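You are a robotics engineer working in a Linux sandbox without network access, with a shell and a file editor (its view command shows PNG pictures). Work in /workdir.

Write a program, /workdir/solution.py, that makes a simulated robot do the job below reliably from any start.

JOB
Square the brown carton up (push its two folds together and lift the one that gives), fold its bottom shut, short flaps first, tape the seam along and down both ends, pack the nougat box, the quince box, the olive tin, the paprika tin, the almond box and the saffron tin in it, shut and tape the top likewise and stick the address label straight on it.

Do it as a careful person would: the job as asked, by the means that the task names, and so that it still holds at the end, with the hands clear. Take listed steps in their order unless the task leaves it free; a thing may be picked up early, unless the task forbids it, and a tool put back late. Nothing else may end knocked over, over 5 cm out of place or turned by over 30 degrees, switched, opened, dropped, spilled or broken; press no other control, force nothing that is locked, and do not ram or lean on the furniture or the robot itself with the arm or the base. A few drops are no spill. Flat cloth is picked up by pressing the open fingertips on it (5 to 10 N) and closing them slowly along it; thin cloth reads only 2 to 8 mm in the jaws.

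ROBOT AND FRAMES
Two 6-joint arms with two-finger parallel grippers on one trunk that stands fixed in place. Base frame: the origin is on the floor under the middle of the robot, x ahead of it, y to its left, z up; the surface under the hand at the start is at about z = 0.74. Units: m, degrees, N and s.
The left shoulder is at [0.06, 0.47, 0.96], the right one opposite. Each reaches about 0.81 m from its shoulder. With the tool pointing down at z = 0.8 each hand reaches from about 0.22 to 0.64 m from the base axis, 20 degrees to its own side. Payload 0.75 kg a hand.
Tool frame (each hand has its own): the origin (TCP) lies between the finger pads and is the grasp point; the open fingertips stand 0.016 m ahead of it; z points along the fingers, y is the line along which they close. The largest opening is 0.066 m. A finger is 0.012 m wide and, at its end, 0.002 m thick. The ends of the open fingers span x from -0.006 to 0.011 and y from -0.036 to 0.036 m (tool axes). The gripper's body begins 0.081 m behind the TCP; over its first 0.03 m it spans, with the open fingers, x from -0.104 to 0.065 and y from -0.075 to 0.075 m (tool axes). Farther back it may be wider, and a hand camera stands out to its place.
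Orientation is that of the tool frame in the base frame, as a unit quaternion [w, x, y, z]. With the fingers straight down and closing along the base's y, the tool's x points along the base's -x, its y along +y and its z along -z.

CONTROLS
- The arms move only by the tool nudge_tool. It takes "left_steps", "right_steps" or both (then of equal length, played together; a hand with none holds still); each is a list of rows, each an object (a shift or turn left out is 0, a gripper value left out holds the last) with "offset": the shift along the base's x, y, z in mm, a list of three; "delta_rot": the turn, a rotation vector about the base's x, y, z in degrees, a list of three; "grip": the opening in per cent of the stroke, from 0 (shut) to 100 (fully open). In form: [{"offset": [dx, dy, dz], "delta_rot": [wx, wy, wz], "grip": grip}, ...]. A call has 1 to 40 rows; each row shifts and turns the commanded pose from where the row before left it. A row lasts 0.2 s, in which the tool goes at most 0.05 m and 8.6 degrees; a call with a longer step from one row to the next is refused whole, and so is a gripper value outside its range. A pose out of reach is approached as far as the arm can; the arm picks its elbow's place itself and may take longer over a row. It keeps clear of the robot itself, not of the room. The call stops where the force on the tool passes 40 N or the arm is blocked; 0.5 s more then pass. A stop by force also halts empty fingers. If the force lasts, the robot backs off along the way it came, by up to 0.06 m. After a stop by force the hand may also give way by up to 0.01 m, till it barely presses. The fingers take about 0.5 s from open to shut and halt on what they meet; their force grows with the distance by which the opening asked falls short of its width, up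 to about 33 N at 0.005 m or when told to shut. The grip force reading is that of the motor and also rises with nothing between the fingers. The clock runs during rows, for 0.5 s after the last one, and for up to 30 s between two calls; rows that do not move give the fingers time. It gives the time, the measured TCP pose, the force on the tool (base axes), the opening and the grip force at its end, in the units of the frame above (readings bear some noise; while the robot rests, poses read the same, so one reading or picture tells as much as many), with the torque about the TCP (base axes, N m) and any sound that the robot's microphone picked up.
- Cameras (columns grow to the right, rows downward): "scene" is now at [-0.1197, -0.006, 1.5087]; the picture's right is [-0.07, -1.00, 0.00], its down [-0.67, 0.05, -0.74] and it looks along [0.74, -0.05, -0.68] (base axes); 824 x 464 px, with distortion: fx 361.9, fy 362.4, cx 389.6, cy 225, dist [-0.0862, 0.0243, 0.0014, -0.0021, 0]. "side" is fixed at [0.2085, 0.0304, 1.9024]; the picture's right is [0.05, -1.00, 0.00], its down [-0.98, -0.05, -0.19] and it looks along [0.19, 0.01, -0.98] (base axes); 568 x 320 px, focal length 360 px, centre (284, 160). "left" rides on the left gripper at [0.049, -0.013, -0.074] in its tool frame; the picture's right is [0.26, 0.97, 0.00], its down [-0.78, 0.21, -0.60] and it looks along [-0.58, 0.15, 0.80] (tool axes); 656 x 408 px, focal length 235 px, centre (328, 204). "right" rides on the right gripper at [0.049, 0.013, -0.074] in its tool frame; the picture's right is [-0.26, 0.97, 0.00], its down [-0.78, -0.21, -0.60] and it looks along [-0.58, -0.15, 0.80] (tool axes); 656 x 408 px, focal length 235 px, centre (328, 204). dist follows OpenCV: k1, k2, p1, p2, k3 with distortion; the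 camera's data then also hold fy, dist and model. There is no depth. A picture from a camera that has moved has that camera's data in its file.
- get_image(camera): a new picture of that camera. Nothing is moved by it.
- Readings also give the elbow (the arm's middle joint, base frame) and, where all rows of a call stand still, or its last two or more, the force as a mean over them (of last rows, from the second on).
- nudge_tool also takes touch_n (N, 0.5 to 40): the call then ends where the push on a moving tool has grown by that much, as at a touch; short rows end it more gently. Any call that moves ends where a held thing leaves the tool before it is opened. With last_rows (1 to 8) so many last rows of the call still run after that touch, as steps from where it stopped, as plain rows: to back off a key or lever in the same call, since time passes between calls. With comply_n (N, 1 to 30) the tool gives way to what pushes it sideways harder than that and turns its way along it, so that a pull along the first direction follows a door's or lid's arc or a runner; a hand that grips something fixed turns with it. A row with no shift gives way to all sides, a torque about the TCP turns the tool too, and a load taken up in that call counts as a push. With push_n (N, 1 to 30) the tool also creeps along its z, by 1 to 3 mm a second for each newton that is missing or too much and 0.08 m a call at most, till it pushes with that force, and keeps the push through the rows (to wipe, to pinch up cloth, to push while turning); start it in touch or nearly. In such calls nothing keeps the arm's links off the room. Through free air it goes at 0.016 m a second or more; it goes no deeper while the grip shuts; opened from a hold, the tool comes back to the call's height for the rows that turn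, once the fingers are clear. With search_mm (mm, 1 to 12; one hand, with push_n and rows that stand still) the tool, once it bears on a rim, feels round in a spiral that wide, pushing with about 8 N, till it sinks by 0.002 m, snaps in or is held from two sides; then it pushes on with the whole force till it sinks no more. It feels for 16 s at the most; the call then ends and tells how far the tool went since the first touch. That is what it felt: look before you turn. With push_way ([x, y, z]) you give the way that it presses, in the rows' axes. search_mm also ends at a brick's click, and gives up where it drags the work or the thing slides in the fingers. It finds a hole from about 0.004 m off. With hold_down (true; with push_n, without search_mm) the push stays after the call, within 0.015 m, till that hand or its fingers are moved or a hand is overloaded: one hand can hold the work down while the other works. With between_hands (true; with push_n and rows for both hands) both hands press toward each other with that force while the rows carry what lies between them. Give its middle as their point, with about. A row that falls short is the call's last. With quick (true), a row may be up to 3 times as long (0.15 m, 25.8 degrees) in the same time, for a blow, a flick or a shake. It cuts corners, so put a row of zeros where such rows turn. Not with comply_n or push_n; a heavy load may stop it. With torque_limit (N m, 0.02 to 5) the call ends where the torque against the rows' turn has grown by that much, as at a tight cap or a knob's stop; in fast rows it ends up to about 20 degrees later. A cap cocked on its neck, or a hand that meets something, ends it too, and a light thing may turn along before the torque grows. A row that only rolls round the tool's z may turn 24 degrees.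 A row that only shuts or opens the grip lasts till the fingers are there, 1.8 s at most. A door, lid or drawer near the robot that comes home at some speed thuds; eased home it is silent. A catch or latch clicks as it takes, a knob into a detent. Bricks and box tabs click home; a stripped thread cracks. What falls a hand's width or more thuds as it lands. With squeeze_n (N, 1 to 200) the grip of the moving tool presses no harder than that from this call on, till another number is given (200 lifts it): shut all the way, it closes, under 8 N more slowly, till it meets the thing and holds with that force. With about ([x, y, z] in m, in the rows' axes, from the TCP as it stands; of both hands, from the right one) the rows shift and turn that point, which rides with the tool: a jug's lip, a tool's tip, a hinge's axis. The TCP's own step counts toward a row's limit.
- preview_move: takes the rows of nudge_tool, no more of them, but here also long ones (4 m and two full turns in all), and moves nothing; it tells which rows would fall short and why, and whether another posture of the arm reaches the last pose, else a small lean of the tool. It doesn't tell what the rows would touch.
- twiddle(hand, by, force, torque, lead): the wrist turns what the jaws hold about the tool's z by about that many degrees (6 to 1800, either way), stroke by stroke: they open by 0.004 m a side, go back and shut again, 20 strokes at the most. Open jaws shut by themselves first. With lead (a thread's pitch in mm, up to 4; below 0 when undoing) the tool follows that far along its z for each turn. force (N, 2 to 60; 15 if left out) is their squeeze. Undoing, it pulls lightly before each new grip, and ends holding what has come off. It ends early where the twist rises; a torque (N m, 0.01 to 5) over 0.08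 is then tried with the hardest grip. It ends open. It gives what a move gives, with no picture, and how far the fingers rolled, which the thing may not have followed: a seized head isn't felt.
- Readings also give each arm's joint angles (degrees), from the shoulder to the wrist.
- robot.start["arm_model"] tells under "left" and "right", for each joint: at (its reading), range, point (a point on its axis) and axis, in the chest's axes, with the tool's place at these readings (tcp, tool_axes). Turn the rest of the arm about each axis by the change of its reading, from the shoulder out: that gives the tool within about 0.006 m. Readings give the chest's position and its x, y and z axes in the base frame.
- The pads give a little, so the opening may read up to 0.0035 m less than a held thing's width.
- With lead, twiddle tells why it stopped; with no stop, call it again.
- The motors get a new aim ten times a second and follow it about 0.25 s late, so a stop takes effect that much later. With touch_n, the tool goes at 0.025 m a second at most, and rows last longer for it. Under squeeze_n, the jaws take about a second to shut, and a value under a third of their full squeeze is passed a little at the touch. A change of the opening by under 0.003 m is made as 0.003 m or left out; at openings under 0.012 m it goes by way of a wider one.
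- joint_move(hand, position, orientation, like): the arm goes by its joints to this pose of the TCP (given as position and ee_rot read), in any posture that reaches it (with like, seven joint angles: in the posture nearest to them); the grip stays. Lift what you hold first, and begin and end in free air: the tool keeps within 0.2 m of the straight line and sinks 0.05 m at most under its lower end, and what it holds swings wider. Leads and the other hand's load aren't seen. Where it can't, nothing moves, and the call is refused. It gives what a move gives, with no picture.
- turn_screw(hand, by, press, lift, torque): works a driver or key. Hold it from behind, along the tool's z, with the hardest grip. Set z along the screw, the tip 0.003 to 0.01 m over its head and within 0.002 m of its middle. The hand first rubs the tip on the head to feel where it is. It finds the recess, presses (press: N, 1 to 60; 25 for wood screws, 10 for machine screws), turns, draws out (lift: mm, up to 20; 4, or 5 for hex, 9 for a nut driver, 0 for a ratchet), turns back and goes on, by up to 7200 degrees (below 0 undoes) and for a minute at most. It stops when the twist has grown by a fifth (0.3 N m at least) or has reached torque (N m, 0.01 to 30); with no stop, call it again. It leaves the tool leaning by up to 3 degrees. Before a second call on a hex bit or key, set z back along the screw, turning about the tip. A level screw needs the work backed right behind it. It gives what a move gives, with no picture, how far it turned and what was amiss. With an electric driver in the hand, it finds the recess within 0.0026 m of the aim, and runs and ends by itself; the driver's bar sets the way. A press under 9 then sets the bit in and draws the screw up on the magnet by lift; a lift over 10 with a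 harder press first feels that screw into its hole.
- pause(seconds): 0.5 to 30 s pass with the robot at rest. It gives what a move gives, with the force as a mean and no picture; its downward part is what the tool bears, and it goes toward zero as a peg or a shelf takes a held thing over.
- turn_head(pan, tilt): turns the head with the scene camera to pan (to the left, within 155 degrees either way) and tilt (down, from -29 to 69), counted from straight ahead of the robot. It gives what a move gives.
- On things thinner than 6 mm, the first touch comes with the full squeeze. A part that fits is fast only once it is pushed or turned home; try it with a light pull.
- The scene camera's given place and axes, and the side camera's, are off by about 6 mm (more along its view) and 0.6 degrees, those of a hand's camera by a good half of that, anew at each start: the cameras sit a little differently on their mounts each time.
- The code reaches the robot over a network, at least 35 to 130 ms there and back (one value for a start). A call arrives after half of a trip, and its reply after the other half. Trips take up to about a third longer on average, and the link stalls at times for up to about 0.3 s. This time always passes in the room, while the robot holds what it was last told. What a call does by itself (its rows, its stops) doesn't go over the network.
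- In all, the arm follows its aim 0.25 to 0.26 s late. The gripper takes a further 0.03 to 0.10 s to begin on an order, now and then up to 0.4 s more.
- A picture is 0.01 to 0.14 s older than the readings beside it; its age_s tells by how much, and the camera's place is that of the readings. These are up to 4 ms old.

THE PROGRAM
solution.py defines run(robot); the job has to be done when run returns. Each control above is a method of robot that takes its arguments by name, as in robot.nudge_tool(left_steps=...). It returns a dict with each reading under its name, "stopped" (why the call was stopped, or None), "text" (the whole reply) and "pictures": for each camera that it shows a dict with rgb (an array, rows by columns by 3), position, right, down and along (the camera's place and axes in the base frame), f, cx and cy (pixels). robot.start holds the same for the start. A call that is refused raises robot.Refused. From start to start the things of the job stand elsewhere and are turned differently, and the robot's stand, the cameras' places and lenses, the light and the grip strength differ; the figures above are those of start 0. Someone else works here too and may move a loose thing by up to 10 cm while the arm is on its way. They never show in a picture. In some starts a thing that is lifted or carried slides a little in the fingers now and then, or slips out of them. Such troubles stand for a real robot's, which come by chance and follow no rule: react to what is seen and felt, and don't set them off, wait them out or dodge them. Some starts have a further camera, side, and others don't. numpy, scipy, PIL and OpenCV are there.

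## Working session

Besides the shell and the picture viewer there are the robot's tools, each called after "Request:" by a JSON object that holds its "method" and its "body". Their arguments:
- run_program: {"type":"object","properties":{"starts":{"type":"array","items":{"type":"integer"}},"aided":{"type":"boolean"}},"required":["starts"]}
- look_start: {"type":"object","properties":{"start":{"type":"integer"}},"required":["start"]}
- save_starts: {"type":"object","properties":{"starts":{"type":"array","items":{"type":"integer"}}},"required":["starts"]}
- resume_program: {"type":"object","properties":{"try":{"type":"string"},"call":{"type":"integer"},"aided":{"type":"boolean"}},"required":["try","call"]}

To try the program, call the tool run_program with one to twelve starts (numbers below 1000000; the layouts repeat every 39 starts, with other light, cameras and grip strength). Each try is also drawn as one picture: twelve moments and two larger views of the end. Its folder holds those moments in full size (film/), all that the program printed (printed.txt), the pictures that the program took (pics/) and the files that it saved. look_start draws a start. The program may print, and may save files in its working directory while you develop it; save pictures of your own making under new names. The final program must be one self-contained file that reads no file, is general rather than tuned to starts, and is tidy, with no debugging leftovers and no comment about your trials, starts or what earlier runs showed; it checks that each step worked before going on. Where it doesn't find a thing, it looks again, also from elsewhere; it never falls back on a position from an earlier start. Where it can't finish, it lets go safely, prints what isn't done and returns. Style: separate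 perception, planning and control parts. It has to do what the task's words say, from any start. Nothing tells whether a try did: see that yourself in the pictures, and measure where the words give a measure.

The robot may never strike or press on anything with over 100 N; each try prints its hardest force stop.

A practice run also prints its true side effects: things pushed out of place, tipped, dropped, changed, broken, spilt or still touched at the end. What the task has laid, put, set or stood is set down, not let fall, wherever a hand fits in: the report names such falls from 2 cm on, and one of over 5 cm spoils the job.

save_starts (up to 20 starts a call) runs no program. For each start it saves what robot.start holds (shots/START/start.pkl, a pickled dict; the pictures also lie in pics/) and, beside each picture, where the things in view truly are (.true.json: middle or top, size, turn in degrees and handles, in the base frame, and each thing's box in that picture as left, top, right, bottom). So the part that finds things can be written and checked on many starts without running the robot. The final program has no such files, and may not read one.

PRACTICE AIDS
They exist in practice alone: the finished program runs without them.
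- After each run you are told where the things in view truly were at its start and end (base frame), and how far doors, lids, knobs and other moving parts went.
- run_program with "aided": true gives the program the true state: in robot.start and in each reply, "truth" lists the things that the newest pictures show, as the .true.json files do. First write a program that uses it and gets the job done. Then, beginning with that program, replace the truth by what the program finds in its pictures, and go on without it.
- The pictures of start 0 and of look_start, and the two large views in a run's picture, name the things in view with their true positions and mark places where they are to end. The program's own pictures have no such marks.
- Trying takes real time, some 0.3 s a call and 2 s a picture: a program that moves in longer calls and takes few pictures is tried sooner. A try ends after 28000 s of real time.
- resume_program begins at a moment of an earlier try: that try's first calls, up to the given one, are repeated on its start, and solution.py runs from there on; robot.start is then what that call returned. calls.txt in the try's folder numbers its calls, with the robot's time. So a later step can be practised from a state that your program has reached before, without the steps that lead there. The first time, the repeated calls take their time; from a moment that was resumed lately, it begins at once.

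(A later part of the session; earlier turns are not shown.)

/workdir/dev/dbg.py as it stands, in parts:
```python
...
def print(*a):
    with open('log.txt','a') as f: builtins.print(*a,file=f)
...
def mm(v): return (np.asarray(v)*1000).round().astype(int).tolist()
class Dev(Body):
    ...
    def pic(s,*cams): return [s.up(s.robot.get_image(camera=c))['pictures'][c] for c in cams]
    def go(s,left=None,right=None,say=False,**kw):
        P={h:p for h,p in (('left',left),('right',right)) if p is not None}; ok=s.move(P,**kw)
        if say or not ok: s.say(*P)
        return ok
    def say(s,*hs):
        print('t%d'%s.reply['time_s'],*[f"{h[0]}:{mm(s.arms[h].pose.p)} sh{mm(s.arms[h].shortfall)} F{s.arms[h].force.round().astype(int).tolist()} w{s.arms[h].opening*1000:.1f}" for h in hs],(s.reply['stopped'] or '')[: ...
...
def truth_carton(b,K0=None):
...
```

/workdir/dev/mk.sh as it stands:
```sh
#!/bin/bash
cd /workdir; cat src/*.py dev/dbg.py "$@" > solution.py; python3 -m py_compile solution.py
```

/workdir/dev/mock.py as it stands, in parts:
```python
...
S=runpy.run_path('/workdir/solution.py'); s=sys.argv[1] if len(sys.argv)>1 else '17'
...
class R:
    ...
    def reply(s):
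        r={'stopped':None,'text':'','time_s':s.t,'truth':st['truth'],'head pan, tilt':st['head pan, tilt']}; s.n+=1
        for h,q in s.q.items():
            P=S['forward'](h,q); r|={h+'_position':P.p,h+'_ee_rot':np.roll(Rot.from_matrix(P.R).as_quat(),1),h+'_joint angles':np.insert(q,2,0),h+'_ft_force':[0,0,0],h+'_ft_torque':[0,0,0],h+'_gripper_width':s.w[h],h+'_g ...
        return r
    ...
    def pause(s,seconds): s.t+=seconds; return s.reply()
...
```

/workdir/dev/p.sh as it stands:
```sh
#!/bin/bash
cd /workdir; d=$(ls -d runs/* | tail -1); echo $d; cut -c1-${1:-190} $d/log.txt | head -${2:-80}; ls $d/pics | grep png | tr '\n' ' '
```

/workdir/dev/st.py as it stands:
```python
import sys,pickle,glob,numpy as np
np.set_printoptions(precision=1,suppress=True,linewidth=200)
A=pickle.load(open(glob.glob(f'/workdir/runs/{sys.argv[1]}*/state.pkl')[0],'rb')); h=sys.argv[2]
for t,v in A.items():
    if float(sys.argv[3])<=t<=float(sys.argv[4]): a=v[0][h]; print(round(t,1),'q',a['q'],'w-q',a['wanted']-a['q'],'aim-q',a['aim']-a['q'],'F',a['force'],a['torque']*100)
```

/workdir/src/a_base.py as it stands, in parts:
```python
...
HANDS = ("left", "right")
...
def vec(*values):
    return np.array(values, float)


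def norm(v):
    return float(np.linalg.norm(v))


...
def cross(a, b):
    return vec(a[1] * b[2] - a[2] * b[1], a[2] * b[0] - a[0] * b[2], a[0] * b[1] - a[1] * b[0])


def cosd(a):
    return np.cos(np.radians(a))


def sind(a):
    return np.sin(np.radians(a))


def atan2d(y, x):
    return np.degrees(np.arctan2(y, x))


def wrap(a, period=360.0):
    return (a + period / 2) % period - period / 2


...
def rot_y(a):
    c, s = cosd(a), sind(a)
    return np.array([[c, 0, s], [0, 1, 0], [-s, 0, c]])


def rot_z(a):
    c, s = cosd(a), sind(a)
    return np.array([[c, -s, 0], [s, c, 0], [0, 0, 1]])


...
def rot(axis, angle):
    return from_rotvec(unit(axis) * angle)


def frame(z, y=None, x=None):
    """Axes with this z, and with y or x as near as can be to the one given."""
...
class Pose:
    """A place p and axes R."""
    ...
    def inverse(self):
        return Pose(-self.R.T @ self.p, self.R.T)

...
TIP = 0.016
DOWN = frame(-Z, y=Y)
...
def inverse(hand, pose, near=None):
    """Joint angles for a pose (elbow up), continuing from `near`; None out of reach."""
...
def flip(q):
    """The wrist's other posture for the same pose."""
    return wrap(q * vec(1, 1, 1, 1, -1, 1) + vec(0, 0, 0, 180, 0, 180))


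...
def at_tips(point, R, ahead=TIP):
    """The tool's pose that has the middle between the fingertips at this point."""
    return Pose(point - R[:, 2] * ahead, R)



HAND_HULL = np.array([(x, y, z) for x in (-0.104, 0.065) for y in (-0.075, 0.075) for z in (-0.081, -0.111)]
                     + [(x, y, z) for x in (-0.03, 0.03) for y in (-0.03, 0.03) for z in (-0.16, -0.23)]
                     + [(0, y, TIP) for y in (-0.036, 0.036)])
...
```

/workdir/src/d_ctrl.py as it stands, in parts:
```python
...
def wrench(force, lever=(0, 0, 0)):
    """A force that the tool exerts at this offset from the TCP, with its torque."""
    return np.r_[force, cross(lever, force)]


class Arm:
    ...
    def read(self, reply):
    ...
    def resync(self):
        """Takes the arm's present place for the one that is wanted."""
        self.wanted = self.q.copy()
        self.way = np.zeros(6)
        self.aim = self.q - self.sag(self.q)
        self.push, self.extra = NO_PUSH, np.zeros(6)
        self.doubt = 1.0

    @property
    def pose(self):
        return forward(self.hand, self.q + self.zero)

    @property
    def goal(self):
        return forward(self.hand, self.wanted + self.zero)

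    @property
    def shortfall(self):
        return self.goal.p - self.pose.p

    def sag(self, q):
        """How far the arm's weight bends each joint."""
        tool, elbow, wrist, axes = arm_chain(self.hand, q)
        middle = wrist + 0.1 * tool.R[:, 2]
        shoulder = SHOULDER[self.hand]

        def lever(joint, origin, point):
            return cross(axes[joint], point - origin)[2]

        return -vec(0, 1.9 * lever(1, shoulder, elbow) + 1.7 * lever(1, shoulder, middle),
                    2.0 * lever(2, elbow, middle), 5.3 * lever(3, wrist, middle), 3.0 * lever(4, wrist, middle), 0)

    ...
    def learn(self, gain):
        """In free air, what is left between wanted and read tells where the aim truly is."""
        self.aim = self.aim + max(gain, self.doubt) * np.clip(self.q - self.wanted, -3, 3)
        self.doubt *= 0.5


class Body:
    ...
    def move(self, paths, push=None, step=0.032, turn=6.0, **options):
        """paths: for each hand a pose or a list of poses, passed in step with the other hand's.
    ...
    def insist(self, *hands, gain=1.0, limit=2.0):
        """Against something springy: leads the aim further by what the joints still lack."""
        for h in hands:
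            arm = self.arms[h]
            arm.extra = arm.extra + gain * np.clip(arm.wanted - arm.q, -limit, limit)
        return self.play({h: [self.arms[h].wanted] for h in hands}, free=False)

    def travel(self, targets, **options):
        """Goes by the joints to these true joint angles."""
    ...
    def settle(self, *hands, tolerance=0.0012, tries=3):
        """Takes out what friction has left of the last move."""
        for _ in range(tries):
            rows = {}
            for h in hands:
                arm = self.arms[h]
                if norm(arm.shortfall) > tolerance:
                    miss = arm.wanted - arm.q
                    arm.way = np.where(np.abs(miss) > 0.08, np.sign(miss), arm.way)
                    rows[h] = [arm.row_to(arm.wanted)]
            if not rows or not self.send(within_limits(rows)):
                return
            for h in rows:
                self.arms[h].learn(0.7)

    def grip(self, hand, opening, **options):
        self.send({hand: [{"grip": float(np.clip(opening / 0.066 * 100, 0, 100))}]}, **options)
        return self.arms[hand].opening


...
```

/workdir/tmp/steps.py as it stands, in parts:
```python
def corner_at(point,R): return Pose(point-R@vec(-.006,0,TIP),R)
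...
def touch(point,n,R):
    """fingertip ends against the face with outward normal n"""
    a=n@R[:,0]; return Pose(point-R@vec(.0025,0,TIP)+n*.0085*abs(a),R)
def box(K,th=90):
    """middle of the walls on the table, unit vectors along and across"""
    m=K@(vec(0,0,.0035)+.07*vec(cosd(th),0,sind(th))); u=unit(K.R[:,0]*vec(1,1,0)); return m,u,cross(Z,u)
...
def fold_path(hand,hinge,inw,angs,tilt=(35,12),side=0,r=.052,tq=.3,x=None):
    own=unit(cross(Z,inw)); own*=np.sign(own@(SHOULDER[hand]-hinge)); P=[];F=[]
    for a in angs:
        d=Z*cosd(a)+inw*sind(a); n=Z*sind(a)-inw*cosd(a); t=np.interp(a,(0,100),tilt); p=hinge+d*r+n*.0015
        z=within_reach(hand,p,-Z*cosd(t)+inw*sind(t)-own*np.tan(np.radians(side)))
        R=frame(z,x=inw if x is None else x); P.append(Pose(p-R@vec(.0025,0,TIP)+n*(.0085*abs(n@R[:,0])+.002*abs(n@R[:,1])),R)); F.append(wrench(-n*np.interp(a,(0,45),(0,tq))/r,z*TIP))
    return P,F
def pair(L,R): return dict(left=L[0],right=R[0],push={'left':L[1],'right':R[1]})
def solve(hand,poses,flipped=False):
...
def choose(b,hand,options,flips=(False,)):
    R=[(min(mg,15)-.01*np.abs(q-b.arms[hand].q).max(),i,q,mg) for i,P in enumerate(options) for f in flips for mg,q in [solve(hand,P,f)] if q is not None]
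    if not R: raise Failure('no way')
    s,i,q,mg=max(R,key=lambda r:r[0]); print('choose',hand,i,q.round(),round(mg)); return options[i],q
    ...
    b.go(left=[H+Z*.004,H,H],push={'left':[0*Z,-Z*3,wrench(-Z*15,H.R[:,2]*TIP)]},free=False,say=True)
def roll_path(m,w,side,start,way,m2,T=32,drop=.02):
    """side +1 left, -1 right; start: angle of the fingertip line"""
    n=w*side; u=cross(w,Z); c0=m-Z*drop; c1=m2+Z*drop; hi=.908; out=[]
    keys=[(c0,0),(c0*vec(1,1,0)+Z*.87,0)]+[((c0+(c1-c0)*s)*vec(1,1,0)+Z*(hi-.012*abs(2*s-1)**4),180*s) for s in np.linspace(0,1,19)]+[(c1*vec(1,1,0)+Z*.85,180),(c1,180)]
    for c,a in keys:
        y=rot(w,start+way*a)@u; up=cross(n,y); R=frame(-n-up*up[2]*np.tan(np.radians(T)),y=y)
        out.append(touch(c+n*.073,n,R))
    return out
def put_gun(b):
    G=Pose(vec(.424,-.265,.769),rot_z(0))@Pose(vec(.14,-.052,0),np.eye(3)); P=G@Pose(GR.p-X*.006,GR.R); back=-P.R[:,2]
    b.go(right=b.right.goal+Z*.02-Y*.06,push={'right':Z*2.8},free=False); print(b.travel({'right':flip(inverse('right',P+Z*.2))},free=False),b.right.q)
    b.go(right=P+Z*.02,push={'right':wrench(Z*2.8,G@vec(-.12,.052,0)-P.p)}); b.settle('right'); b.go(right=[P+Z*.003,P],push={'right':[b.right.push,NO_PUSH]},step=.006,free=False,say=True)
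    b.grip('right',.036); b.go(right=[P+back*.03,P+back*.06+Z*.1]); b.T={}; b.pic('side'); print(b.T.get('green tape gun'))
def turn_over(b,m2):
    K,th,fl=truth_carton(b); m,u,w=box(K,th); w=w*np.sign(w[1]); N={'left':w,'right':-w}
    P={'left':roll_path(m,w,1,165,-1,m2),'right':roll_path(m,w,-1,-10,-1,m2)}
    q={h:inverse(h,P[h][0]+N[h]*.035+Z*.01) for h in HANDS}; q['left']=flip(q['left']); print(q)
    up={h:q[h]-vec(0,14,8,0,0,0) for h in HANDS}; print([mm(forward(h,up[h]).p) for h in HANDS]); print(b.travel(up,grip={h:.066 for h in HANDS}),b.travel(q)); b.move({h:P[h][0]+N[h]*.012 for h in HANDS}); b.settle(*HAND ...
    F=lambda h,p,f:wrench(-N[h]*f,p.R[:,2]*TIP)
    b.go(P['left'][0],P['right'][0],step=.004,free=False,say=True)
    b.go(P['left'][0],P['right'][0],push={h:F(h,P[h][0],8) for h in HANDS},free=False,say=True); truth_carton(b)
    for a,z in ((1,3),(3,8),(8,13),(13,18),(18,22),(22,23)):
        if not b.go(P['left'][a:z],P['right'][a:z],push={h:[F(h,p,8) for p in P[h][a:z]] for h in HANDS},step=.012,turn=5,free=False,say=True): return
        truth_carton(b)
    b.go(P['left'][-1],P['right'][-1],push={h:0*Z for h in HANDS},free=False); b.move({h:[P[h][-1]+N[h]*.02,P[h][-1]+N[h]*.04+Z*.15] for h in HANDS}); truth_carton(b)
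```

```bash
cd /workdir && cat > tmp/e.py <<'EOF'
def run(robot):
    b=Dev(robot); K,th,fl=truth_carton(b); m,u,w=box(K,th); w=w*np.sign(w[1]); u=u*np.sign(u[0]); N={'left':w,'right':-w}
    def z(tag):
        b.T={}; b.pic('scene'); b.say(*HANDS); print('   ',tag,[mm(t['centre']) for n,t in b.T.items() if n.startswith('brown') and 'flap' not in n and 'inside' not in n][:2])
    def clamp(P,f): return b.move(P,push={h:wrench(-N[h]*f,P[h].R[:,2]*TIP) for h in HANDS},free=False)
    def at(tilt): return {h:touch(m+Z*.025+N[h]*.073,N[h],frame(-N[h]*cosd(tilt)-Z*sind(tilt),x=-Z)@rot_z(r)) for h,r in (('left',10),('right',-0))} 
    clamp({h:b.arms[h].goal for h in HANDS},0); b.move({h:[b.arms[h].goal+N[h]*.02,b.arms[h].goal+N[h]*.03+Z*.09] for h in HANDS})
    Q=at(0); q={h:inverse(h,Q[h]+N[h]*.03+Z*.05) for h in HANDS}; q['left']=flip(q['left']); print(q); b.travel(q)
    for tilt,g in ((0,.066),(0,0),(15,.066)):
        Q=at(tilt)
        b.move({h:[b.arms[h].goal+N[h]*.012,Q[h]+N[h]*.012] for h in HANDS},grip={h:g for h in HANDS}); b.settle(*HANDS); b.move(Q,step=.004,free=False); clamp(Q,8); z('clamped')
        b.move({h:Q[h]+Z*.015 for h in HANDS},step=.008,free=False); z('lift'); b.move(Q,step=.01,free=False); clamp(Q,0)
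EOF
dev/mk.sh tmp/steps.py tmp/e.py && python3 dev/mock.py 17 ".371,-.017,28,-1" 060 362 | cut -c1-300; grep array /tmp/mock/log.txt
```

```text
mock ok 31 calls 32 s hull {} []
{'left': array([ 52. ,  20.7, 140. , -10.6, -70.9,  -6.5]), 'right': array([  20.4,   46.2,   82.6,   85.2,   95.9, -129.1])}
```

Request:
{"method": "resume_program", "body": {"try": "060_start17", "call": 251, "aided": true}}

```text
start 17: the program ran to its end; ended at 399 s after 38 calls; force stops 0; side effects: parcel is still touched; parcel back is still touched; picture: runs/063_start17/film.png
truly, at the start (base frame, m): brown carton middle [0.406, 0.068, 0.742], turned -90.0 degrees; nougat box middle [0.415, 0.449, 0.762], turned 79.0 degrees; brown carton inside top [0.363, 0.068, 0.813], turned -90.0 degrees; quince box middle [0.484, 0.383, 0.767], turned 79.0 degrees; olive tin middle [0.503, 0.485, 0.765], turned 79.0 degrees; paprika tin middle [0.56, 0.358, 0.77], turned 79.0 degrees; almond box middle [0.582, 0.469, 0.768], turned 79.0 degrees; saffron tin middle [0.634, 0.401, 0.762], turned 79.0 degrees; address label middle [0.437, -0.415, 0.815], turned -90.0 degrees; brown carton back bottom flap middle [0.322, -0.072, 0.751], turned to 0.0 degrees (shut 90.0, open 0.0); brown carton front bottom flap middle [0.322, 0.068, 0.742], turned to 0.0 degrees (shut 90.0, open 0.0); brown carton left bottom flap middle [0.326, 0.103, 0.748], turned to 0.0 degrees (shut 90.0, open 0.0); brown carton back wall middle [0.405, -0.072, 0.751], turned to 178.0 degrees (shut 90.0, open 0.0); brown carton left wall middle [0.406, 0.103, 0.748], turned to 2.0 degrees (shut 90.0, open 0.0); goods board middle [0.513, 0.43, 0.745], turned 79.0 degrees; brown carton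 back top flap middle [0.489, -0.072, 0.751], turned to 0.0 degrees (shut 90.0, open 0.0)
truly, at the end (base frame, m): brown carton middle [0.348, 0.054, 0.861], turned -152.0 degrees; nougat box middle [0.415, 0.449, 0.762], turned 79.0 degrees; brown carton inside top [0.383, -0.01, 0.902], turned -152.0 degrees; quince box middle [0.484, 0.383, 0.767], turned 79.0 degrees; olive tin middle [0.503, 0.485, 0.765], turned 79.0 degrees; paprika tin middle [0.56, 0.358, 0.77], turned 79.0 degrees; almond box middle [0.582, 0.469, 0.768], turned 79.0 degrees; saffron tin middle [0.634, 0.401, 0.762], turned 79.0 degrees; address label middle [0.437, -0.415, 0.815], turned -90.0 degrees; brown carton back wall middle [0.411, -0.076, 0.859], turned to 92.7 degrees (shut 90.0, open 0.0); brown carton back bottom flap middle [0.394, -0.045, 0.908], turned to 90.2 degrees (shut 90.0, open 0.0); brown carton front bottom flap middle [0.366, 0.022, 0.909], turned to 90.3 degrees (shut 90.0, open 0.0); brown carton right bottom flap middle [0.318, -0.047, 0.904], turned to 90.0 degrees (shut 90.0, open 0.0); brown carton front top flap middle [0.348, 0.055, 0.778], turned to -0.4 degrees (shut 90.0, open 0.0); brown carton back top flap middle [0.41, -0.074, 0.775], turned to 0.9 degrees (shut 90.0, open 0.0); brown carton left bottom flap middle [0.442, 0.023, 0.905], turned to 90.0 degrees (shut 90.0, open 0.0)
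truly, parts that move: brown carton back bottom flap turns from 90 (shut) to 0 (open) degrees: 0 at the start, 0 to 90.3 on the way, 90.2 at the end; brown carton front bottom flap turns from 90 (shut) to 0 (open) degrees: 0 at the start, 0 to 90.3 on the way, 90.3 at the end; brown carton left bottom flap turns from 90 (shut) to 0 (open) degrees: 0 at the start, 0 to 90 on the way, 90 at the end; brown carton back wall turns from 90 (shut) to 0 (open) degrees: 178 at the start, 92.7 to 178 on the way, 92.7 at the end; brown carton left wall turns from 90 (shut) to 0 (open) degrees: 2 at the start, 2 to 2 on the way, 2 at the end; brown carton back top flap turns from 90 (shut) to 0 (open) degrees: 0 at the start, 0 to 1.7 on the way, 0.9 at the end; brown carton front top flap turns from 90 (shut) to 0 (open) degrees: 0.1 at the start, -0.4 to 0.1 on the way, -0.4 at the end; brown carton right bottom flap turns from 90 (shut) to 0 (open) degrees: 90 at the start, 90 to 90 on the way, 90 at the end
```

```bash
cd /workdir && dev/p.sh
```

```text
runs/063_start17
   K mid [371, -15, 859] u -152 v [0.0, 0.0, -1.0] th 87.2 bb:90 fb:90 lb:90 rb:90 err 1 8
{'left': array([ 52. ,  20.6, 140.3, -10.3, -71.3,  -6.7]), 'right': array([  20.7,   46.6,   81.9,   85.3,   95.9, -128.7])}
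t377 l:[328, 63, 885] sh[0, 0, 1] F[-5, 12, 3] w65.8 r:[414, -94, 887] sh[-1, 1, -1] F[6, -8, -2] w65.8  
    clamped [[340, 50, 859], [402, -80, 859]]
t378 l:[328, 62, 901] sh[1, 1, 0] F[-2, 7, -4] w66.0 r:[414, -94, 901] sh[-1, 1, 0] F[9, -7, -2] w66.0  
    lift [[340, 49, 874], [402, -80, 873]]
t385 l:[329, 63, 885] sh[0, 0, 1] F[-7, 12, 3] w0.0 r:[416, -95, 886] sh[-3, 1, 0] F[8, -8, -3] w0.0  
    clamped [[341, 51, 859], [418, -71, 859]]
t387 l:[327, 63, 901] sh[1, 0, 0] F[-2, 6, -4] w0.0 r:[415, -94, 901] sh[-2, 1, 0] F[7, -5, -3] w0.0  
    lift [[340, 51, 875], [418, -70, 875]]
t395 l:[333, 66, 888] sh[-5, -2, 3] F[-6, 11, 2] w66.0 r:[414, -94, 889] sh[0, 0, 1] F[4, -9, -2] w66.0  
    clamped [[348, 54, 859], [410, -76, 859]]
t396 l:[334, 65, 906] sh[-6, -1, -1] F[-2, 6, -2] w65.8 r:[413, -95, 903] sh[0, 1, 2] F[7, -6, -3] w65.8  
    lift [[349, 54, 877], [410, -76, 874]]
298_side.png 299_scene.png 309_scene.png 311_scene.png 320_scene.png 322_scene.png 331_scene.png 333_scene.png 
```

```bash
cd /workdir && python3 - <<'EOF'
s=open('tmp/steps.py').read()
a=s.index('def roll_path'); z=s.index('def put_gun')
s=s[:a]+'''def roll_path(m,w,m2,start=190,up=.022):
    u=cross(w,Z); c0=m+Z*up; c1=m2-Z*up; L=[];R=[]
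    keys=[(0,0,c0[2],4),(0,0,.905,4)]+[(a/180,a,np.interp(a,(0,25,90,180),(.925,.935,.93,.87)),np.interp(a,(110,180),(4,22))) for a in range(0,181,10)]+[(1,180,.81,30),(1,180,c1[2],32)]
    for s,a,z,tilt in keys:
        c=(c0+(c1-c0)*s)*vec(1,1,0)+Z*z
        L.append(corner_at(c+w*.073,frame(-w,y=rot(w,start+a)@u)@rot_y(tilt))); R.append(corner_at(c-w*.073,frame(w,x=-Z)@rot_y(35)))
    return {'left':L,'right':R}
'''+s[z:]
s=s.replace("P={'left':roll_path(m,w,1,165,-1,m2),'right':roll_path(m,w,-1,-10,-1,m2)}","P=roll_path(m,w,m2); print(solve('left',P['left'],True),solve('right',P['right']),[mm(min((p@HAND_HULL)[:,2].min() for p in P[h])) for h in HANDS])")
s=s.replace("b.travel(up,grip={h:.066 for h in HANDS})","b.travel(up,grip={'left':.066,'right':0})")
s=s.replace("up={h:q[h]-vec(0,14,8,0,0,0)","up={h:q[h]-vec(0,10,5,0,0,0)")
open('tmp/steps.py','w').write(s)
EOF
cat > tmp/e.py <<'EOF'
def run(robot):
    b=Dev(robot); turn_over(b,vec(.38,-.005,.793))
EOF
grep -n " 34[2-6]\.[0-9] s" runs/060_start17/calls.txt; dev/mk.sh tmp/steps.py tmp/e.py && python3 dev/mock.py 17 ".371,-.017,28,-1" 060 344 | cut -c1-300; grep -v '^t\|^  ' /tmp/mock/log.txt | cut -c1-190
```

```text
238:238 343.5 s nudge_tool
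239:239 343.6 s get_image
240:240 343.7 s get_image
241:241 343.8 s get_image
mock ok 21 calls 37 s hull {} []
(6.762514968686446, array([  53.2,   36.6,  131.1,   -8.2,  -81.7, -168.2])) (16.335411663490447, array([  28.1,   38.3,   83.7,   59.3,   72.3, -117. ])) [749, 766]
{'left': array([  52. ,   33. ,  138.8,   -9.3,  -85.8, -168.7]), 'right': array([  24. ,   37.4,   83. ,   57.4,   76. , -117.6])}
[[328, 74, 1001], [450, -118, 1005]]
True True
```

Request:
{"method": "resume_program", "body": {"try": "060_start17", "call": 238, "aided": true}}

```text
start 17: the program ran to its end; ended at 381 s after 38 calls; force stops 0; side effects: none; picture: runs/064_start17/film.png
truly, at the start (base frame, m): brown carton middle [0.406, 0.068, 0.742], turned -90.0 degrees; nougat box middle [0.415, 0.449, 0.762], turned 79.0 degrees; brown carton inside top [0.363, 0.068, 0.813], turned -90.0 degrees; quince box middle [0.484, 0.383, 0.767], turned 79.0 degrees; olive tin middle [0.503, 0.485, 0.765], turned 79.0 degrees; paprika tin middle [0.56, 0.358, 0.77], turned 79.0 degrees; almond box middle [0.582, 0.469, 0.768], turned 79.0 degrees; saffron tin middle [0.634, 0.401, 0.762], turned 79.0 degrees; address label middle [0.437, -0.415, 0.815], turned -90.0 degrees; brown carton back bottom flap middle [0.322, -0.072, 0.751], turned to 0.0 degrees (shut 90.0, open 0.0); brown carton front bottom flap middle [0.322, 0.068, 0.742], turned to 0.0 degrees (shut 90.0, open 0.0); brown carton left bottom flap middle [0.326, 0.103, 0.748], turned to 0.0 degrees (shut 90.0, open 0.0); brown carton back wall middle [0.405, -0.072, 0.751], turned to 178.0 degrees (shut 90.0, open 0.0); brown carton left wall middle [0.406, 0.103, 0.748], turned to 2.0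 degrees (shut 90.0, open 0.0); goods board middle [0.513, 0.43, 0.745], turned 79.0 degrees; brown carton back top flap middle [0.489, -0.072, 0.751], turned to 0.0 degrees (shut 90.0, open 0.0)
truly, at the end (base frame, m): brown carton middle [0.359, 0.067, 0.79], turned 29.0 degrees; nougat box middle [0.415, 0.449, 0.762], turned 79.0 degrees; brown carton inside top [0.394, 0.004, 0.748], turned 29.0 degrees; quince box middle [0.484, 0.383, 0.767], turned 79.0 degrees; olive tin middle [0.503, 0.485, 0.765], turned 79.0 degrees; paprika tin middle [0.56, 0.358, 0.77], turned 79.0 degrees; almond box middle [0.582, 0.469, 0.768], turned 79.0 degrees; saffron tin middle [0.634, 0.401, 0.762], turned 79.0 degrees; address label middle [0.437, -0.415, 0.815], turned -90.0 degrees; brown carton front top flap middle [0.36, 0.066, 0.874], turned to 1.3 degrees (shut 90.0, open 0.0); brown carton back top flap middle [0.434, -0.055, 0.874], turned to 1.1 degrees (shut 90.0, open 0.0); brown carton back wall middle [0.434, -0.056, 0.79], turned to 92.8 degrees (shut 90.0, open 0.0); brown carton left top flap middle [0.303, -0.046, 0.87], turned to -0.0 degrees (shut 90.0, open 0.0); brown carton right top flap middle [0.49, 0.057, 0.87], turned to 0.0 degrees (shut 90.0, open 0.0); brown carton front bottom flap middle [0.377, 0.036, 0.742], turned to 90.3 degrees (shut 90.0, open 0.0); brown carton left wall middle [0.303, -0.046, 0.79], turned to 87.2 degrees (shut 90.0, open 0.0)
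truly, parts that move: brown carton back bottom flap turns from 90 (shut) to 0 (open) degrees: 0 at the start, 0 to 90.3 on the way, 90.2 at the end; brown carton front bottom flap turns from 90 (shut) to 0 (open) degrees: 0 at the start, 0 to 90.3 on the way, 90.3 at the end; brown carton left bottom flap turns from 90 (shut) to 0 (open) degrees: 0 at the start, 0 to 90 on the way, 90 at the end; brown carton back wall turns from 90 (shut) to 0 (open) degrees: 178 at the start, 92.8 to 178 on the way, 92.8 at the end; brown carton left wall turns from 90 (shut) to 0 (open) degrees: 2 at the start, 2 to 87.2 on the way, 87.2 at the end; brown carton back top flap turns from 90 (shut) to 0 (open) degrees: 0 at the start, 0 to 1.3 on the way, 1.1 at the end; brown carton right bottom flap turns from 90 (shut) to 0 (open) degrees: 90 at the start, 90 to 90 on the way, 90 at the end; brown carton right wall turns from 90 (shut) to 0 (open) degrees: 87.2 at the start, 87.2 to 87.2 on the way, 87.2 at the end
```

```bash
cd /workdir && dev/p.sh 150
```

```text
runs/064_start17
   K mid [372, -16, 858] u -152 v [-0.0, 0.0, -1.0] th 87.2 bb:90 fb:90 lb:90 rb:90 err 1 7
(6.6372066834151155, array([  53.3,   36.7,  131.2,   -7.7,  -81.9, -168.4])) (16.07677916829372, array([  28.2,   38.8,   82.7,   59.1,   72.7, -116.
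{'left': array([  52.2,   33.1,  138.9,   -8.7,  -86. , -168.8]), 'right': array([  24.1,   38. ,   82. ,   57.1,   76.5, -117.4])}
[[328, 75, 1001], [451, -117, 1005]]
True True
t359 l:[324, 73, 888] sh[0, 1, -3] F[0, -1, -3] w66.0 r:[418, -106, 881] sh[2, 0, 3] F[-1, 0, 2] w0.0  
t360 l:[331, 64, 883] sh[-1, -1, 2] F[-1, 2, 2] w66.0 r:[414, -95, 881] sh[1, 0, 4] F[2, 0, -1] w0.0  
t361 l:[331, 63, 884] sh[-1, 0, 2] F[-5, 10, 4] w66.0 r:[414, -93, 880] sh[0, -1, 4] F[5, -9, 0] w0.0  
   K mid [372, -16, 859] u -151 v [-0.0, 0.0, -1.0] th 87.2 bb:90 fb:90 lb:90 rb:90 err 1 8
t363 l:[330, 63, 930] sh[1, 0, 0] F[-2, 6, -3] w66.0 r:[416, -92, 930] sh[-2, -3, -1] F[4, -8, -2] w0.0  
   K mid [368, -15, 900] u -152 v [-0.03, 0.08, -1.0] th 87.2 bb:90 fb:90 lb:90 rb:90 err 1 8
t366 l:[337, 69, 935] sh[-1, -1, 1] F[-2, 4, -3] w66.0 r:[417, -89, 940] sh[0, -2, -3] F[-1, -9, 1] w0.0  
   K mid [358, -19, 917] u -151 v [-0.69, -0.32, -0.65] th 87.2 bb:90 fb:90 rb:90 err 1 8
t369 l:[337, 71, 919] sh[1, 0, 2] F[-4, 8, 1] w66.0 r:[420, -86, 930] sh[-1, -3, -2] F[3, -8, 1] w0.0  
   K mid [358, -19, 924] u 25 v [-0.86, -0.48, 0.17] th 87.2 bb:90 fb:90 lb:90 rb:90 err 1 10
t372 l:[335, 72, 888] sh[1, 1, 1] F[-6, 8, -3] w66.0 r:[420, -84, 894] sh[1, -1, 0] F[3, -8, 1] w0.0  
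   K mid [368, -13, 903] u 28 v [-0.42, -0.28, 0.86] th 87.2 bb:90 fb:90 lb:90 rb:90 err 1 8
t376 l:[343, 74, 814] sh[-5, 0, -1] F[-3, 6, 1] w66.0 r:[434, -77, 844] sh[-12, -6, -30] F[1, -13, 20] w0.0  
   K mid [395, 2, 790] u 29 v [-0.0, 0.0, 1.0] th 87.2 bb:90 bt:1 fb:90 ft:1 lb:90 err 1 8
t377 l:[341, 75, 776] sh[-3, -1, -1] F[-5, 8, 2] w66.0 r:[424, -80, 779] sh[-2, -4, -4] F[1, -8, 2] w0.0  
   K mid [397, 6, 790] u 28 v [-0.0, 0.0, 1.0] th 87.2 bb:90 bt:1 fb:90 ft:1 lb:90 err 1 8
   K mid [397, 5, 790] u 29 v [-0.0, 0.0, 1.0] th 87.2 bt:1 fb:90 ft:1 err 1 8
284_side.png 285_scene.png 298_side.png 299_scene.png 301_side.png 302_scene.png 304_side.png 305_scene.png 307_side.png 308_scene.png 310_side.png 311_scene.png 313_side.png 314_scene.png 316_side.png 317_scene.png 320_side.png 321_scene.png 
```

```bash
cd /workdir && python3 - <<'EOF'
s=open('tmp/steps.py').read()
s=s.replace("start=190,up=.022","start=186,up=.002").replace("(0,0,.905,4)","(0,0,.89,4)").replace("(.925,.935,.93,.87)),np.interp(a,(110,180),(4,22)))","(.905,.918,.91,.85)),np.interp(a,(110,180),(4,10)))").replace("[(1,180,.81,30),(1,180,c1[2],32)]","[(1,180,.81,13),(1,180,c1[2]-.004,13)]").replace("R.append(corner_at(c-w*.073,","R.append(corner_at(c-w*.073-Z*.009,")
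s+='''
def upright(b):
    K,th,fl=truth_carton(b); m,u,w=box(K,th); u=u*np.sign(u[0]); return m,u,cross(Z,u)
def splay(b,long,A):
    m,u,w=upright(b); out={'left':w,'right':-w} if long else {'left':u,'right':-u}; half,hz,tq,tilt=(.0715,.049,.3,-25) if long else (.1065,.045,.15,-8)
    def paths(A,tq=tq): return pair(*[fold_path(h,m+Z*hz+out[h]*half,out[h],A,(tilt,tilt),0,.052,tq,x=w if long else -out[h]) for h in HANDS])
    p=paths([0]); S={h:p[h][0]-out[h]*.014 for h in HANDS}
    q={h:inverse(h,S[h]+Z*.04) for h in HANDS}; print(q); b.travel(q,grip={h:.03 for h in HANDS}); b.move(S); b.settle(*HANDS)
    b.go(**paths(list(range(0,A,15))+[A]),step=.008,free=False,say=True); b.insist(*HANDS); b.robot.pause(seconds=4); b.say(*HANDS); truth_carton(b)
    b.go(**paths((A-15,A-35,A-55),0),step=.012,free=False); b.move({h:b.arms[h].goal+Z*.06 for h in HANDS}); truth_carton(b)
'''
open('tmp/steps.py','w').write(s)
EOF
cat > tmp/e.py <<'EOF'
def run(robot):
    b=Dev(robot); splay(b,False,95); splay(b,True,85); robot.pause(seconds=10); truth_carton(b); b.pic('left')
EOF
tail -1 runs/064_start17/calls.txt; dev/mk.sh tmp/steps.py tmp/e.py && python3 dev/mock.py 17 ".397,.005,29,1" 064 | cut -c1-300; grep -v '^t\|^  ' /tmp/mock/log.txt | cut -c1-190
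```

```text
276 381.3 s get_image
mock ok 25 calls 56 s hull {} []
{'left': array([43.1, 42.9, 47.1,  7.8, 78.8, 70.8]), 'right': array([  60.6,   26.4,   74.9,   -4.4,   71.9, -147.3])}
{'left': array([ 51.9,  18.9,  89.5,   5.2,  47.1, -11.8]), 'right': array([40.9, 39.7, 55. , 24.8, 80.7, 98.8])}
```

Request:
{"method": "resume_program", "body": {"try": "064_start17", "call": 276, "aided": true}}

```text
start 17: the program ran to its end; ended at 440 s after 39 calls; force stops 1, the hardest at 42 N; side effects: none; picture: runs/065_start17/film.png
truly, at the start (base frame, m): brown carton middle [0.406, 0.068, 0.742], turned -90.0 degrees; nougat box middle [0.415, 0.449, 0.762], turned 79.0 degrees; brown carton inside top [0.363, 0.068, 0.813], turned -90.0 degrees; quince box middle [0.484, 0.383, 0.767], turned 79.0 degrees; olive tin middle [0.503, 0.485, 0.765], turned 79.0 degrees; paprika tin middle [0.56, 0.358, 0.77], turned 79.0 degrees; almond box middle [0.582, 0.469, 0.768], turned 79.0 degrees; saffron tin middle [0.634, 0.401, 0.762], turned 79.0 degrees; address label middle [0.437, -0.415, 0.815], turned -90.0 degrees; brown carton back bottom flap middle [0.322, -0.072, 0.751], turned to 0.0 degrees (shut 90.0, open 0.0); brown carton front bottom flap middle [0.322, 0.068, 0.742], turned to 0.0 degrees (shut 90.0, open 0.0); brown carton left bottom flap middle [0.326, 0.103, 0.748], turned to 0.0 degrees (shut 90.0, open 0.0); brown carton back wall middle [0.405, -0.072, 0.751], turned to 178.0 degrees (shut 90.0, open 0.0); brown carton left wall middle [0.406, 0.103, 0.748], turned to 2.0 degrees (shut 90.0, open 0.0); goods board middle [0.513, 0.43, 0.745], turned 79.0 degrees; brown carton back top flap middle [0.489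, -0.072, 0.751], turned to 0.0 degrees (shut 90.0, open 0.0)
truly, at the end (base frame, m): brown carton middle [0.28, 0.119, 0.79], turned 10.0 degrees; nougat box middle [0.415, 0.449, 0.762], turned 79.0 degrees; brown carton inside top [0.293, 0.048, 0.748], turned 10.0 degrees; quince box middle [0.484, 0.383, 0.767], turned 79.0 degrees; olive tin middle [0.503, 0.485, 0.765], turned 79.0 degrees; paprika tin middle [0.56, 0.358, 0.77], turned 79.0 degrees; almond box middle [0.582, 0.469, 0.768], turned 79.0 degrees; saffron tin middle [0.634, 0.401, 0.762], turned 79.0 degrees; address label middle [0.437, -0.415, 0.815], turned -90.0 degrees; brown carton front top flap middle [0.279, 0.128, 0.873], turned to -14.5 degrees (shut 90.0, open 0.0); brown carton back top flap middle [0.314, -0.037, 0.87], turned to -27.5 degrees (shut 90.0, open 0.0); brown carton left top flap middle [0.19, 0.03, 0.87], turned to -1.2 degrees (shut 90.0, open 0.0); brown carton right top flap middle [0.424, 0.073, 0.861], turned to -40.8 degrees (shut 90.0, open 0.0); brown carton back wall middle [0.312, -0.021, 0.79], turned to 92.8 degrees (shut 90.0, open 0.0); brown carton left wall middle [0.191, 0.03, 0.79], turned to 87.2 degrees (shut 90.0, open 0.0); brown carton right wall middle [0.401, 0.067, 0.79], turned to 87.2 degrees (shut 90.0, open 0.0)
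truly, parts that move: brown carton back bottom flap turns from 90 (shut) to 0 (open) degrees: 0 at the start, 0 to 90.3 on the way, 90.2 at the end; brown carton front bottom flap turns from 90 (shut) to 0 (open) degrees: 0 at the start, 0 to 90.3 on the way, 90.2 at the end; brown carton left bottom flap turns from 90 (shut) to 0 (open) degrees: 0 at the start, 0 to 90 on the way, 89.9 at the end; brown carton back wall turns from 90 (shut) to 0 (open) degrees: 178 at the start, 92.8 to 178 on the way, 92.8 at the end; brown carton left wall turns from 90 (shut) to 0 (open) degrees: 2 at the start, 2 to 87.2 on the way, 87.2 at the end; brown carton back top flap turns from 90 (shut) to 0 (open) degrees: 0 at the start, -27.5 to 19.2 on the way, -27.5 at the end; brown carton right bottom flap turns from 90 (shut) to 0 (open) degrees: 90 at the start, 90 to 90 on the way, 90 at the end; brown carton right wall turns from 90 (shut) to 0 (open) degrees: 87.2 at the start, 87.2 to 87.2 on the way, 87.2 at the end
```

```bash
cd /workdir && dev/p.sh 150
```

```text
runs/065_start17
   K mid [397, 5, 790] u 29 v [-0.0, 0.0, 1.0] th 87.2 bt:1 fb:90 ft:1 err 1 8
{'left': array([43. , 43. , 47.4,  7.8, 78.4, 70.5]), 'right': array([  60.7,   26.7,   75. ,   -4.5,   71.6, -146.9])}
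t395 l:[514, 86, 787] sh[23, 0, 61] F[-1, 0, 2] w29.9 r:[254, -76, 843] sh[0, 3, 5] F[1, 0, 1] w29.9  
t396 l:[525, 97, 790] sh[11, -10, 59] F[6, -4, -2] w29.9 r:[253, -75, 843] sh[0, 2, 5] F[1, 2, 1] w29.9  
   K mid [297, 12, 790] u 10 v [0.0, 0.0, 1.0] th 87.2 bb:90 lb:89 lt:-1 rt:-41 err 1 8
   K mid [297, 12, 790] u 10 v [0.0, 0.0, 1.0] th 87.2 ft:1 lt:-1 rt:-41 err 1 8
   K mid [297, 12, 790] u 10 v [0.0, 0.0, 1.0] th 87.2 ft:1 lt:-1 rt:-41 err 1 8
{'left': array([ 56.6,  10. , 103.1,  13.8,  44.6, -31.3]), 'right': array([ 52.6,  17.8,  92. ,  22.4,  54.8, 122. ])}
t419 l:[295, 63, 908] sh[0, 0, 0] F[-1, 3, 0] w29.9 r:[308, -36, 925] sh[0, 0, 0] F[-2, -4, 1] w29.9 stopped in row 2 (right hand): the force on the t
t419 l:[295, 63, 908] sh[0, 0, 0] F[-1, 2, 0] w29.9 r:[308, -36, 925] sh[0, -1, 0] F[-2, -4, 1] w30.2  
   K mid [295, 26, 790] u 5 v [0.0, 0.0, 1.0] th 87.2 bt:5 lt:-1 rt:-40 err 0 8
   K mid [296, 49, 790] u 10 v [0.0, 0.0, 1.0] th 87.2 bt:-27 ft:-14 lt:-1 rt:-40 err 1 8
   K mid [296, 49, 790] u 10 v [0.0, 0.0, 1.0] th 87.2 bt:-27 ft:-14 lt:-1 rt:-40 err 1 8
324_scene.png 325_side.png 326_scene.png 337_side.png 338_scene.png 341_side.png 342_scene.png 343_side.png 344_scene.png 354_side.png 355_scene.png 358_side.png 359_scene.png 361_side.png 362_scene.png 363_left.png 
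```

```bash
cd /workdir && python3 dev/st.py 065 left 380 397; sed -n 277,290p runs/065_start17/calls.txt | tr '\n' ' '
```

```text
383.1 q [ 44.4  16.5 108.  -35.  -12.4  55.8] w-q [ 0.4 -0.3 -0.   2.1  0.4 -2. ] aim-q [-0.  -0.5 -1.3  1.6  0.3 -0.9] F [-2.4  2.4  0.2] [-3. -2. -3.]
388.4 q [42.7 42.9 47.4  8.3 79.2 69.1] w-q [-0.2  0.2 -0.2  0.2  0.2 -0.1] aim-q [-0.4 -0.4 -1.4  0.4  0.3  0.3] F [-5.3  4.6 -1. ] [-2. -7. -6.]
389.4 q [41.8 42.4 52.2  8.6 72.5 67.8] w-q [0.7 1.4 1.2 0.1 0.  0.2] aim-q [ 0.2  0.4  0.8  0.3 -0.2 -0.3] F [ 1.9  1.3 15.1] [23.  7. -4.]
391.9 q [42.1 42.4 52.4  8.4 72.6 68.2] w-q [ 0.4  1.5  1.   0.4 -0.1 -0.1] aim-q [ 0.4 -0.1  0.3 -0.  -0.3 -0.4] F [-3.5 10.7 36. ] [50. 22.  4.]
395.5 q [37.1 58.2 47.9  9.  69.4 60.8] w-q [-1.4 -6.1  0.7  0.2 -1.6 -0.1] aim-q [-1.5 -6.2  1.   0.5 -1.8 -0.5] F [-1.3  0.2  1.9] [2. 6. 7.]
396.4 q [35.7 57.3 49.3  8.9 67.5 60.9] w-q [ 0.  -5.2 -0.7  0.4  0.3 -0.2] aim-q [-1.5 -7.3  0.3  0.8 -1.6 -0.6] F [ 6.2 -4.2 -2.3] [2. 4. 1.]
277 381.4 s get_image 278 381.5 s get_image 279 383.1 s nudge_tool 280 384.4 s joint_move 281 388.4 s nudge_tool 282 389.4 s nudge_tool 283 390.2 s nudge_tool 284 391.1 s nudge_tool 285 391.9 s nudge_tool 286 395.5 s nudge_tool 287 396.4 s nudge_tool 288 400.9 s pause 289 401.0 s get_image 290 401.1 s get_image 
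```

```bash
cd /workdir && python3 - <<'EOF'
s=open('src/d_ctrl.py').read()
s=s.replace('''        """In free air, what is left between wanted and read tells where the aim truly is."""
''','''        """In free air, what is left between wanted and read tells where the aim truly is."""
        if self.blocked:
            return
''')
s=s.replace('''    def sag(self, q):''','''    @property
    def blocked(self):
        """Whether the tool feels more than friction explains."""
        return norm(self.force + self.push[:3]) > 11

    def sag(self, q):''')
s=s.replace("if norm(arm.shortfall) > tolerance:","if norm(arm.shortfall) > tolerance and not arm.blocked:")
open('src/d_ctrl.py','w').write(s)
s=open('tmp/steps.py').read()
s+='''
GOODS={'nougat box':(.100,.042,.024),'quince box':(.066,.046,.034),'olive tin':(.066,.044,.030),'paprika tin':(.05,.036,.04),'almond box':(.06,.04,.036),'saffron tin':(.042,.034,.024)}
SPOTS={'nougat box':(.055,-.004,.748,0),'quince box':(0,-.028,.744,.012),'olive tin':(-.056,.022,.748,-.012),'paprika tin':(0,.037,.744,-.010),'almond box':(0,-.028,.778,.008),'saffron tin':(0,.035,.784,-.004)}
def pack(b,name,m,u,w,squeeze=10):
    L,W,H=GOODS[name]; su,sw,floor,off=SPOTS[name]; g=b.T[name]
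    rel=at_tips(vec(off,0,H/2-.014),frame(-Z*cosd(9)-X*sind(9),x=X))
    opts=[[Pose(g['centre'],rot_z(g['yaw']+a))@rel+Z*z for z in (.06,0)] for a in (0,180)]
    P,q=choose(b,'left',opts)
    b.travel({'left':q},grip={'left':min(.066,W+.018)}); b.go(left=P[1]+Z*.025); b.settle('left'); b.go(left=P[1],step=.012); print(name,b.grip('left',0,squeeze_n=squeeze),b.reply['left_grip_force'])
    b.go(left=P[1]+Z*.08,step=.02,say=True)
    tilt=np.sign(su)*17; R=rot(w,-tilt)@np.c_[w,-u,Z]; c=m*vec(1,1,0)+u*su+w*sw+Z*(floor+.004+H/2*cosd(tilt)+W/2*abs(sind(tilt)))
    Q=Pose(c,R)@rel; Q0=Pose(c-u*su*.9+Z*.035,np.c_[w,-u,Z])@rel; top=Q0+Z*(.96-Q0.p[2]); print(solve('left',[top,Q0,Q]))
    b.go(left=b.left.goal+Z*(.96-b.left.goal.p[2])); b.travel({'left':inverse('left',top)}); b.settle('left'); b.go(left=Q0,step=.02,say=True)
    b.go(left=[Q+Z*.012,Q],step=.01,free=False,say=True); b.pic('left'); b.grip('left',W+.008); b.go(left=[Q+Z*.02,Q0+Z*.02,top],step=.02); b.T={}; b.pic('left','side','scene'); t=b.T.get(name)
    print('   at',t and (mm((np.array(t['centre'])-m*vec(1,1,0))@np.c_[u,w,Z]),wrap(t['yaw']-atan2d(w[1],w[0]),180),t['tilt']),mm((su,sw,floor+H/2)))
'''
open('tmp/steps.py','w').write(s)
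EOF
cat > tmp/e.py <<'EOF'
def run(robot):
    b=Dev(robot); splay(b,True,120); b.go(right=Pose([.36,-.3,1.0],DOWN)); b.go(left=b.left.goal+Z*.08); b.travel({'left':inverse('left',Pose([.33,.33,1.0],DOWN))})
    G={}
    for name in GOODS:
        m,u,w=upright(b); G.update(b.T); b.T.update(G); pack(b,name,m,u,w)
    upright(b)
EOF
dev/mk.sh tmp/steps.py tmp/e.py && python3 dev/mock.py 17 ".397,.005,29,1" 064 | cut -c1-300; grep -v '^t\|^  ' /tmp/mock/log.txt | cut -c1-120
```

```text
{'left': array([ 51.9,  18.9,  89.5,   5.2,  47.1, -11.8]), 'right': array([40.9, 39.7, 55. , 24.8, 80.7, 98.8])}
choose left 1 [  9.  14. 118. -12.  48.  96.] 28
nougat box 0.0 0
(18.307365442347468, array([53.1, 42.2, 44.8,  1.2, 84. , -7.9]))
choose left 0 [   6.   25.   97.   11.   59. -101.] 38
quince box 0.0 0
(np.float64(12.023179968396313), array([53.8, 46.5, 37. ,  1.1, 87.6, -7.1]))
choose left 1 [  1.  26.  96. -11.  56.  86.] 37
olive tin 0.0 0
(21.427851709080812, array([54.1, 37.6, 53.2,  1.1, 80.3, -7. ]))
choose left 0 [ 10.  38.  73.  10.  69. -95.] 26
paprika tin 0.0 0
(25.775088957159156, array([53.3, 33.3, 60.6,  1.2, 77.2, -7.9]))
choose left 1 [  5.  39.  72. -10.  68.  87.] 25
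almond box 0.0 0
(np.float64(8.623732179540085), array([53.9, 48.3, 33.6,  1.1, 89.2, -7. ]))
choose left 1 [10. 55. 44. -9. 81. 90.] 10
saffron tin 0.0 0
(28.852537644891058, array([53.2, 32.4, 62.2,  1.3, 76.5, -8. ]))Traceback (most recent call last):
  File "/workdir/dev/mock.py", line 43, in <module>
    os.makedirs('/tmp/mock',exist_ok=True); os.chdir('/tmp/mock'); open('log.txt','w').close(); r=R(); S['run'](r); print('mock ok',r.n,'calls',round(r.t),'s','hull',r.warn, [l.strip()[:150] for l in open('log.txt') if l.startswith(('none','!!'))])
                                                                                                       ~~~~~~~~^^^
  File "/workdir/solution.py", line 725, in run
    m,u,w=upright(b); G.update(b.T); b.T.update(G); pack(b,name,m,u,w)
                                                    ~~~~^^^^^^^^^^^^^^
  File "/workdir/solution.py", line 718, in pack
    b.go(left=b.left.goal+Z*(.96-b.left.goal.p[2])); b.travel({'left':inverse('left',top)}); b.settle('left'); b.go(left=Q0,step=.02,say=True)
    ~~~~^^^^^^^^^^^^^^^^^^^^^^^^^^^^^^^^^^^^^^^^^^^
  File "/workdir/solution.py", line 485, in go
    P={h:p for h,p in (('left',left),('right',right)) if p is not None}; ok=s.move(P,**kw)
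                                                                            ~~~~~~^^^^^^^^
  File "/workdir/solution.py", line 359, in move
    return self.play({h: self.arms[h].joints_along(poses[h]) for h in paths}, loads, **options)
                         ~~~~~~~~~~~~~~~~~~~~~~~~~^^^^^^^^^^
  File "/workdir/solution.py", line 292, in joints_along
    raise Failure(f"the {self.hand} arm does not reach {pose.p.round(3)}")
<run_path>.Failure: the left arm does not reach [0.6 0.4 1. ]
```

```bash
cd /workdir && sed -i "s/cosd(9)-X\*sind(9)/cosd(12)-X*sind(12)/; s/b.go(left=b.left.goal+Z\*(.96-b.left.goal.p\[2\])); b.travel({'left':inverse('left',top)})/b.travel({'left':b.left.wanted-vec(0,16,0,0,-12,0)}); b.travel({'left':inverse('left',top)})/" tmp/steps.py; dev/mk.sh tmp/steps.py tmp/e.py && python3 dev/mock.py 17 ".397,.005,29,1" 064 | cut -c1-300
```

```text
mock ok 116 calls 178 s hull {} []
```

Request:
{"method": "resume_program", "body": {"try": "064_start17", "call": 276, "aided": true}}

```text
start 17: the program ran to its end; ended at 580 s after 151 calls; force stops 0; side effects: none; picture: runs/066_start17/film.png
truly, at the start (base frame, m): brown carton middle [0.406, 0.068, 0.742], turned -90.0 degrees; nougat box middle [0.415, 0.449, 0.762], turned 79.0 degrees; brown carton inside top [0.363, 0.068, 0.813], turned -90.0 degrees; quince box middle [0.484, 0.383, 0.767], turned 79.0 degrees; olive tin middle [0.503, 0.485, 0.765], turned 79.0 degrees; paprika tin middle [0.56, 0.358, 0.77], turned 79.0 degrees; almond box middle [0.582, 0.469, 0.768], turned 79.0 degrees; saffron tin middle [0.634, 0.401, 0.762], turned 79.0 degrees; address label middle [0.437, -0.415, 0.815], turned -90.0 degrees; brown carton back bottom flap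 middle [0.322, -0.072, 0.751], turned to 0.0 degrees (shut 90.0, open 0.0); brown carton front bottom flap middle [0.322, 0.068, 0.742], turned to 0.0 degrees (shut 90.0, open 0.0); brown carton left bottom flap middle [0.326, 0.103, 0.748], turned to 0.0 degrees (shut 90.0, open 0.0); brown carton back wall middle [0.405, -0.072, 0.751], turned to 178.0 degrees (shut 90.0, open 0.0); brown carton left wall middle [0.406, 0.103, 0.748], turned to 2.0 degrees (shut 90.0, open 0.0); goods board middle [0.513, 0.43, 0.745], turned 79.0 degrees; brown carton back top flap middle [0.489, -0.072, 0.751], turned to 0.0 degrees (shut 90.0, open 0.0)
truly, at the end (base frame, m): brown carton middle [0.356, 0.071, 0.79], turned 29.0 degrees; nougat box middle [0.446, 0.034, 0.759], turned -61.0 degrees; brown carton inside top [0.39, 0.008, 0.748], turned 29.0 degrees; quince box middle [0.416, -0.015, 0.761], turned 112.0 degrees; olive tin middle [0.329, 0.003, 0.762], turned -57.0 degrees; paprika tin middle [0.375, 0.043, 0.764], turned 118.0 degrees; almond box middle [0.496, 0.425, 0.768], turned 81.0 degrees; saffron tin middle [0.378, 0.046, 0.796], turned -64.0 degrees; address label middle [0.437, -0.415, 0.815], turned -90.0 degrees; brown carton front top flap middle [0.339, 0.101, 0.849], turned to -71.8 degrees (shut 90.0, open 0.0); brown carton right top flap middle [0.487, 0.062, 0.87], turned to -1.1 degrees (shut 90.0, open 0.0); brown carton left top flap middle [0.299, -0.042, 0.87], turned to -1.3 degrees (shut 90.0, open 0.0); brown carton back top flap middle [0.447, -0.082, 0.848], turned to -74.6 degrees (shut 90.0, open 0.0); brown carton back wall middle [0.431, -0.052, 0.79], turned to 92.8 degrees (shut 90.0, open 0.0); brown carton right wall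 middle [0.487, 0.061, 0.79], turned to 87.2 degrees (shut 90.0, open 0.0); brown carton left wall middle [0.3, -0.042, 0.79], turned to 87.2 degrees (shut 90.0, open 0.0)
truly, parts that move: brown carton back bottom flap turns from 90 (shut) to 0 (open) degrees: 0 at the start, 0 to 90.2 on the way, 90.2 at the end; brown carton front bottom flap turns from 90 (shut) to 0 (open) degrees: 0 at the start, 0 to 90.3 on the way, 90.2 at the end; brown carton left bottom flap turns from 90 (shut) to 0 (open) degrees: 0 at the start, 0 to 89.9 on the way, 89.9 at the end; brown carton back wall turns from 90 (shut) to 0 (open) degrees: 178 at the start, 92.8 to 178 on the way, 92.8 at the end; brown carton left wall turns from 90 (shut) to 0 (open) degrees: 2 at the start, 2 to 87.2 on the way, 87.2 at the end; brown carton back top flap turns from 90 (shut) to 0 (open) degrees: 0 at the start, -128.6 to 1.1 on the way, -74.6 at the end; brown carton front top flap turns from 90 (shut) to 0 (open) degrees: 1.3 at the start, -122.7 to 1.4 on the way, -71.8 at the end; brown carton left top flap turns from 90 (shut) to 0 (open) degrees: -0 at the start, -1.3 to -0 on the way, -1.3 at the end
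```

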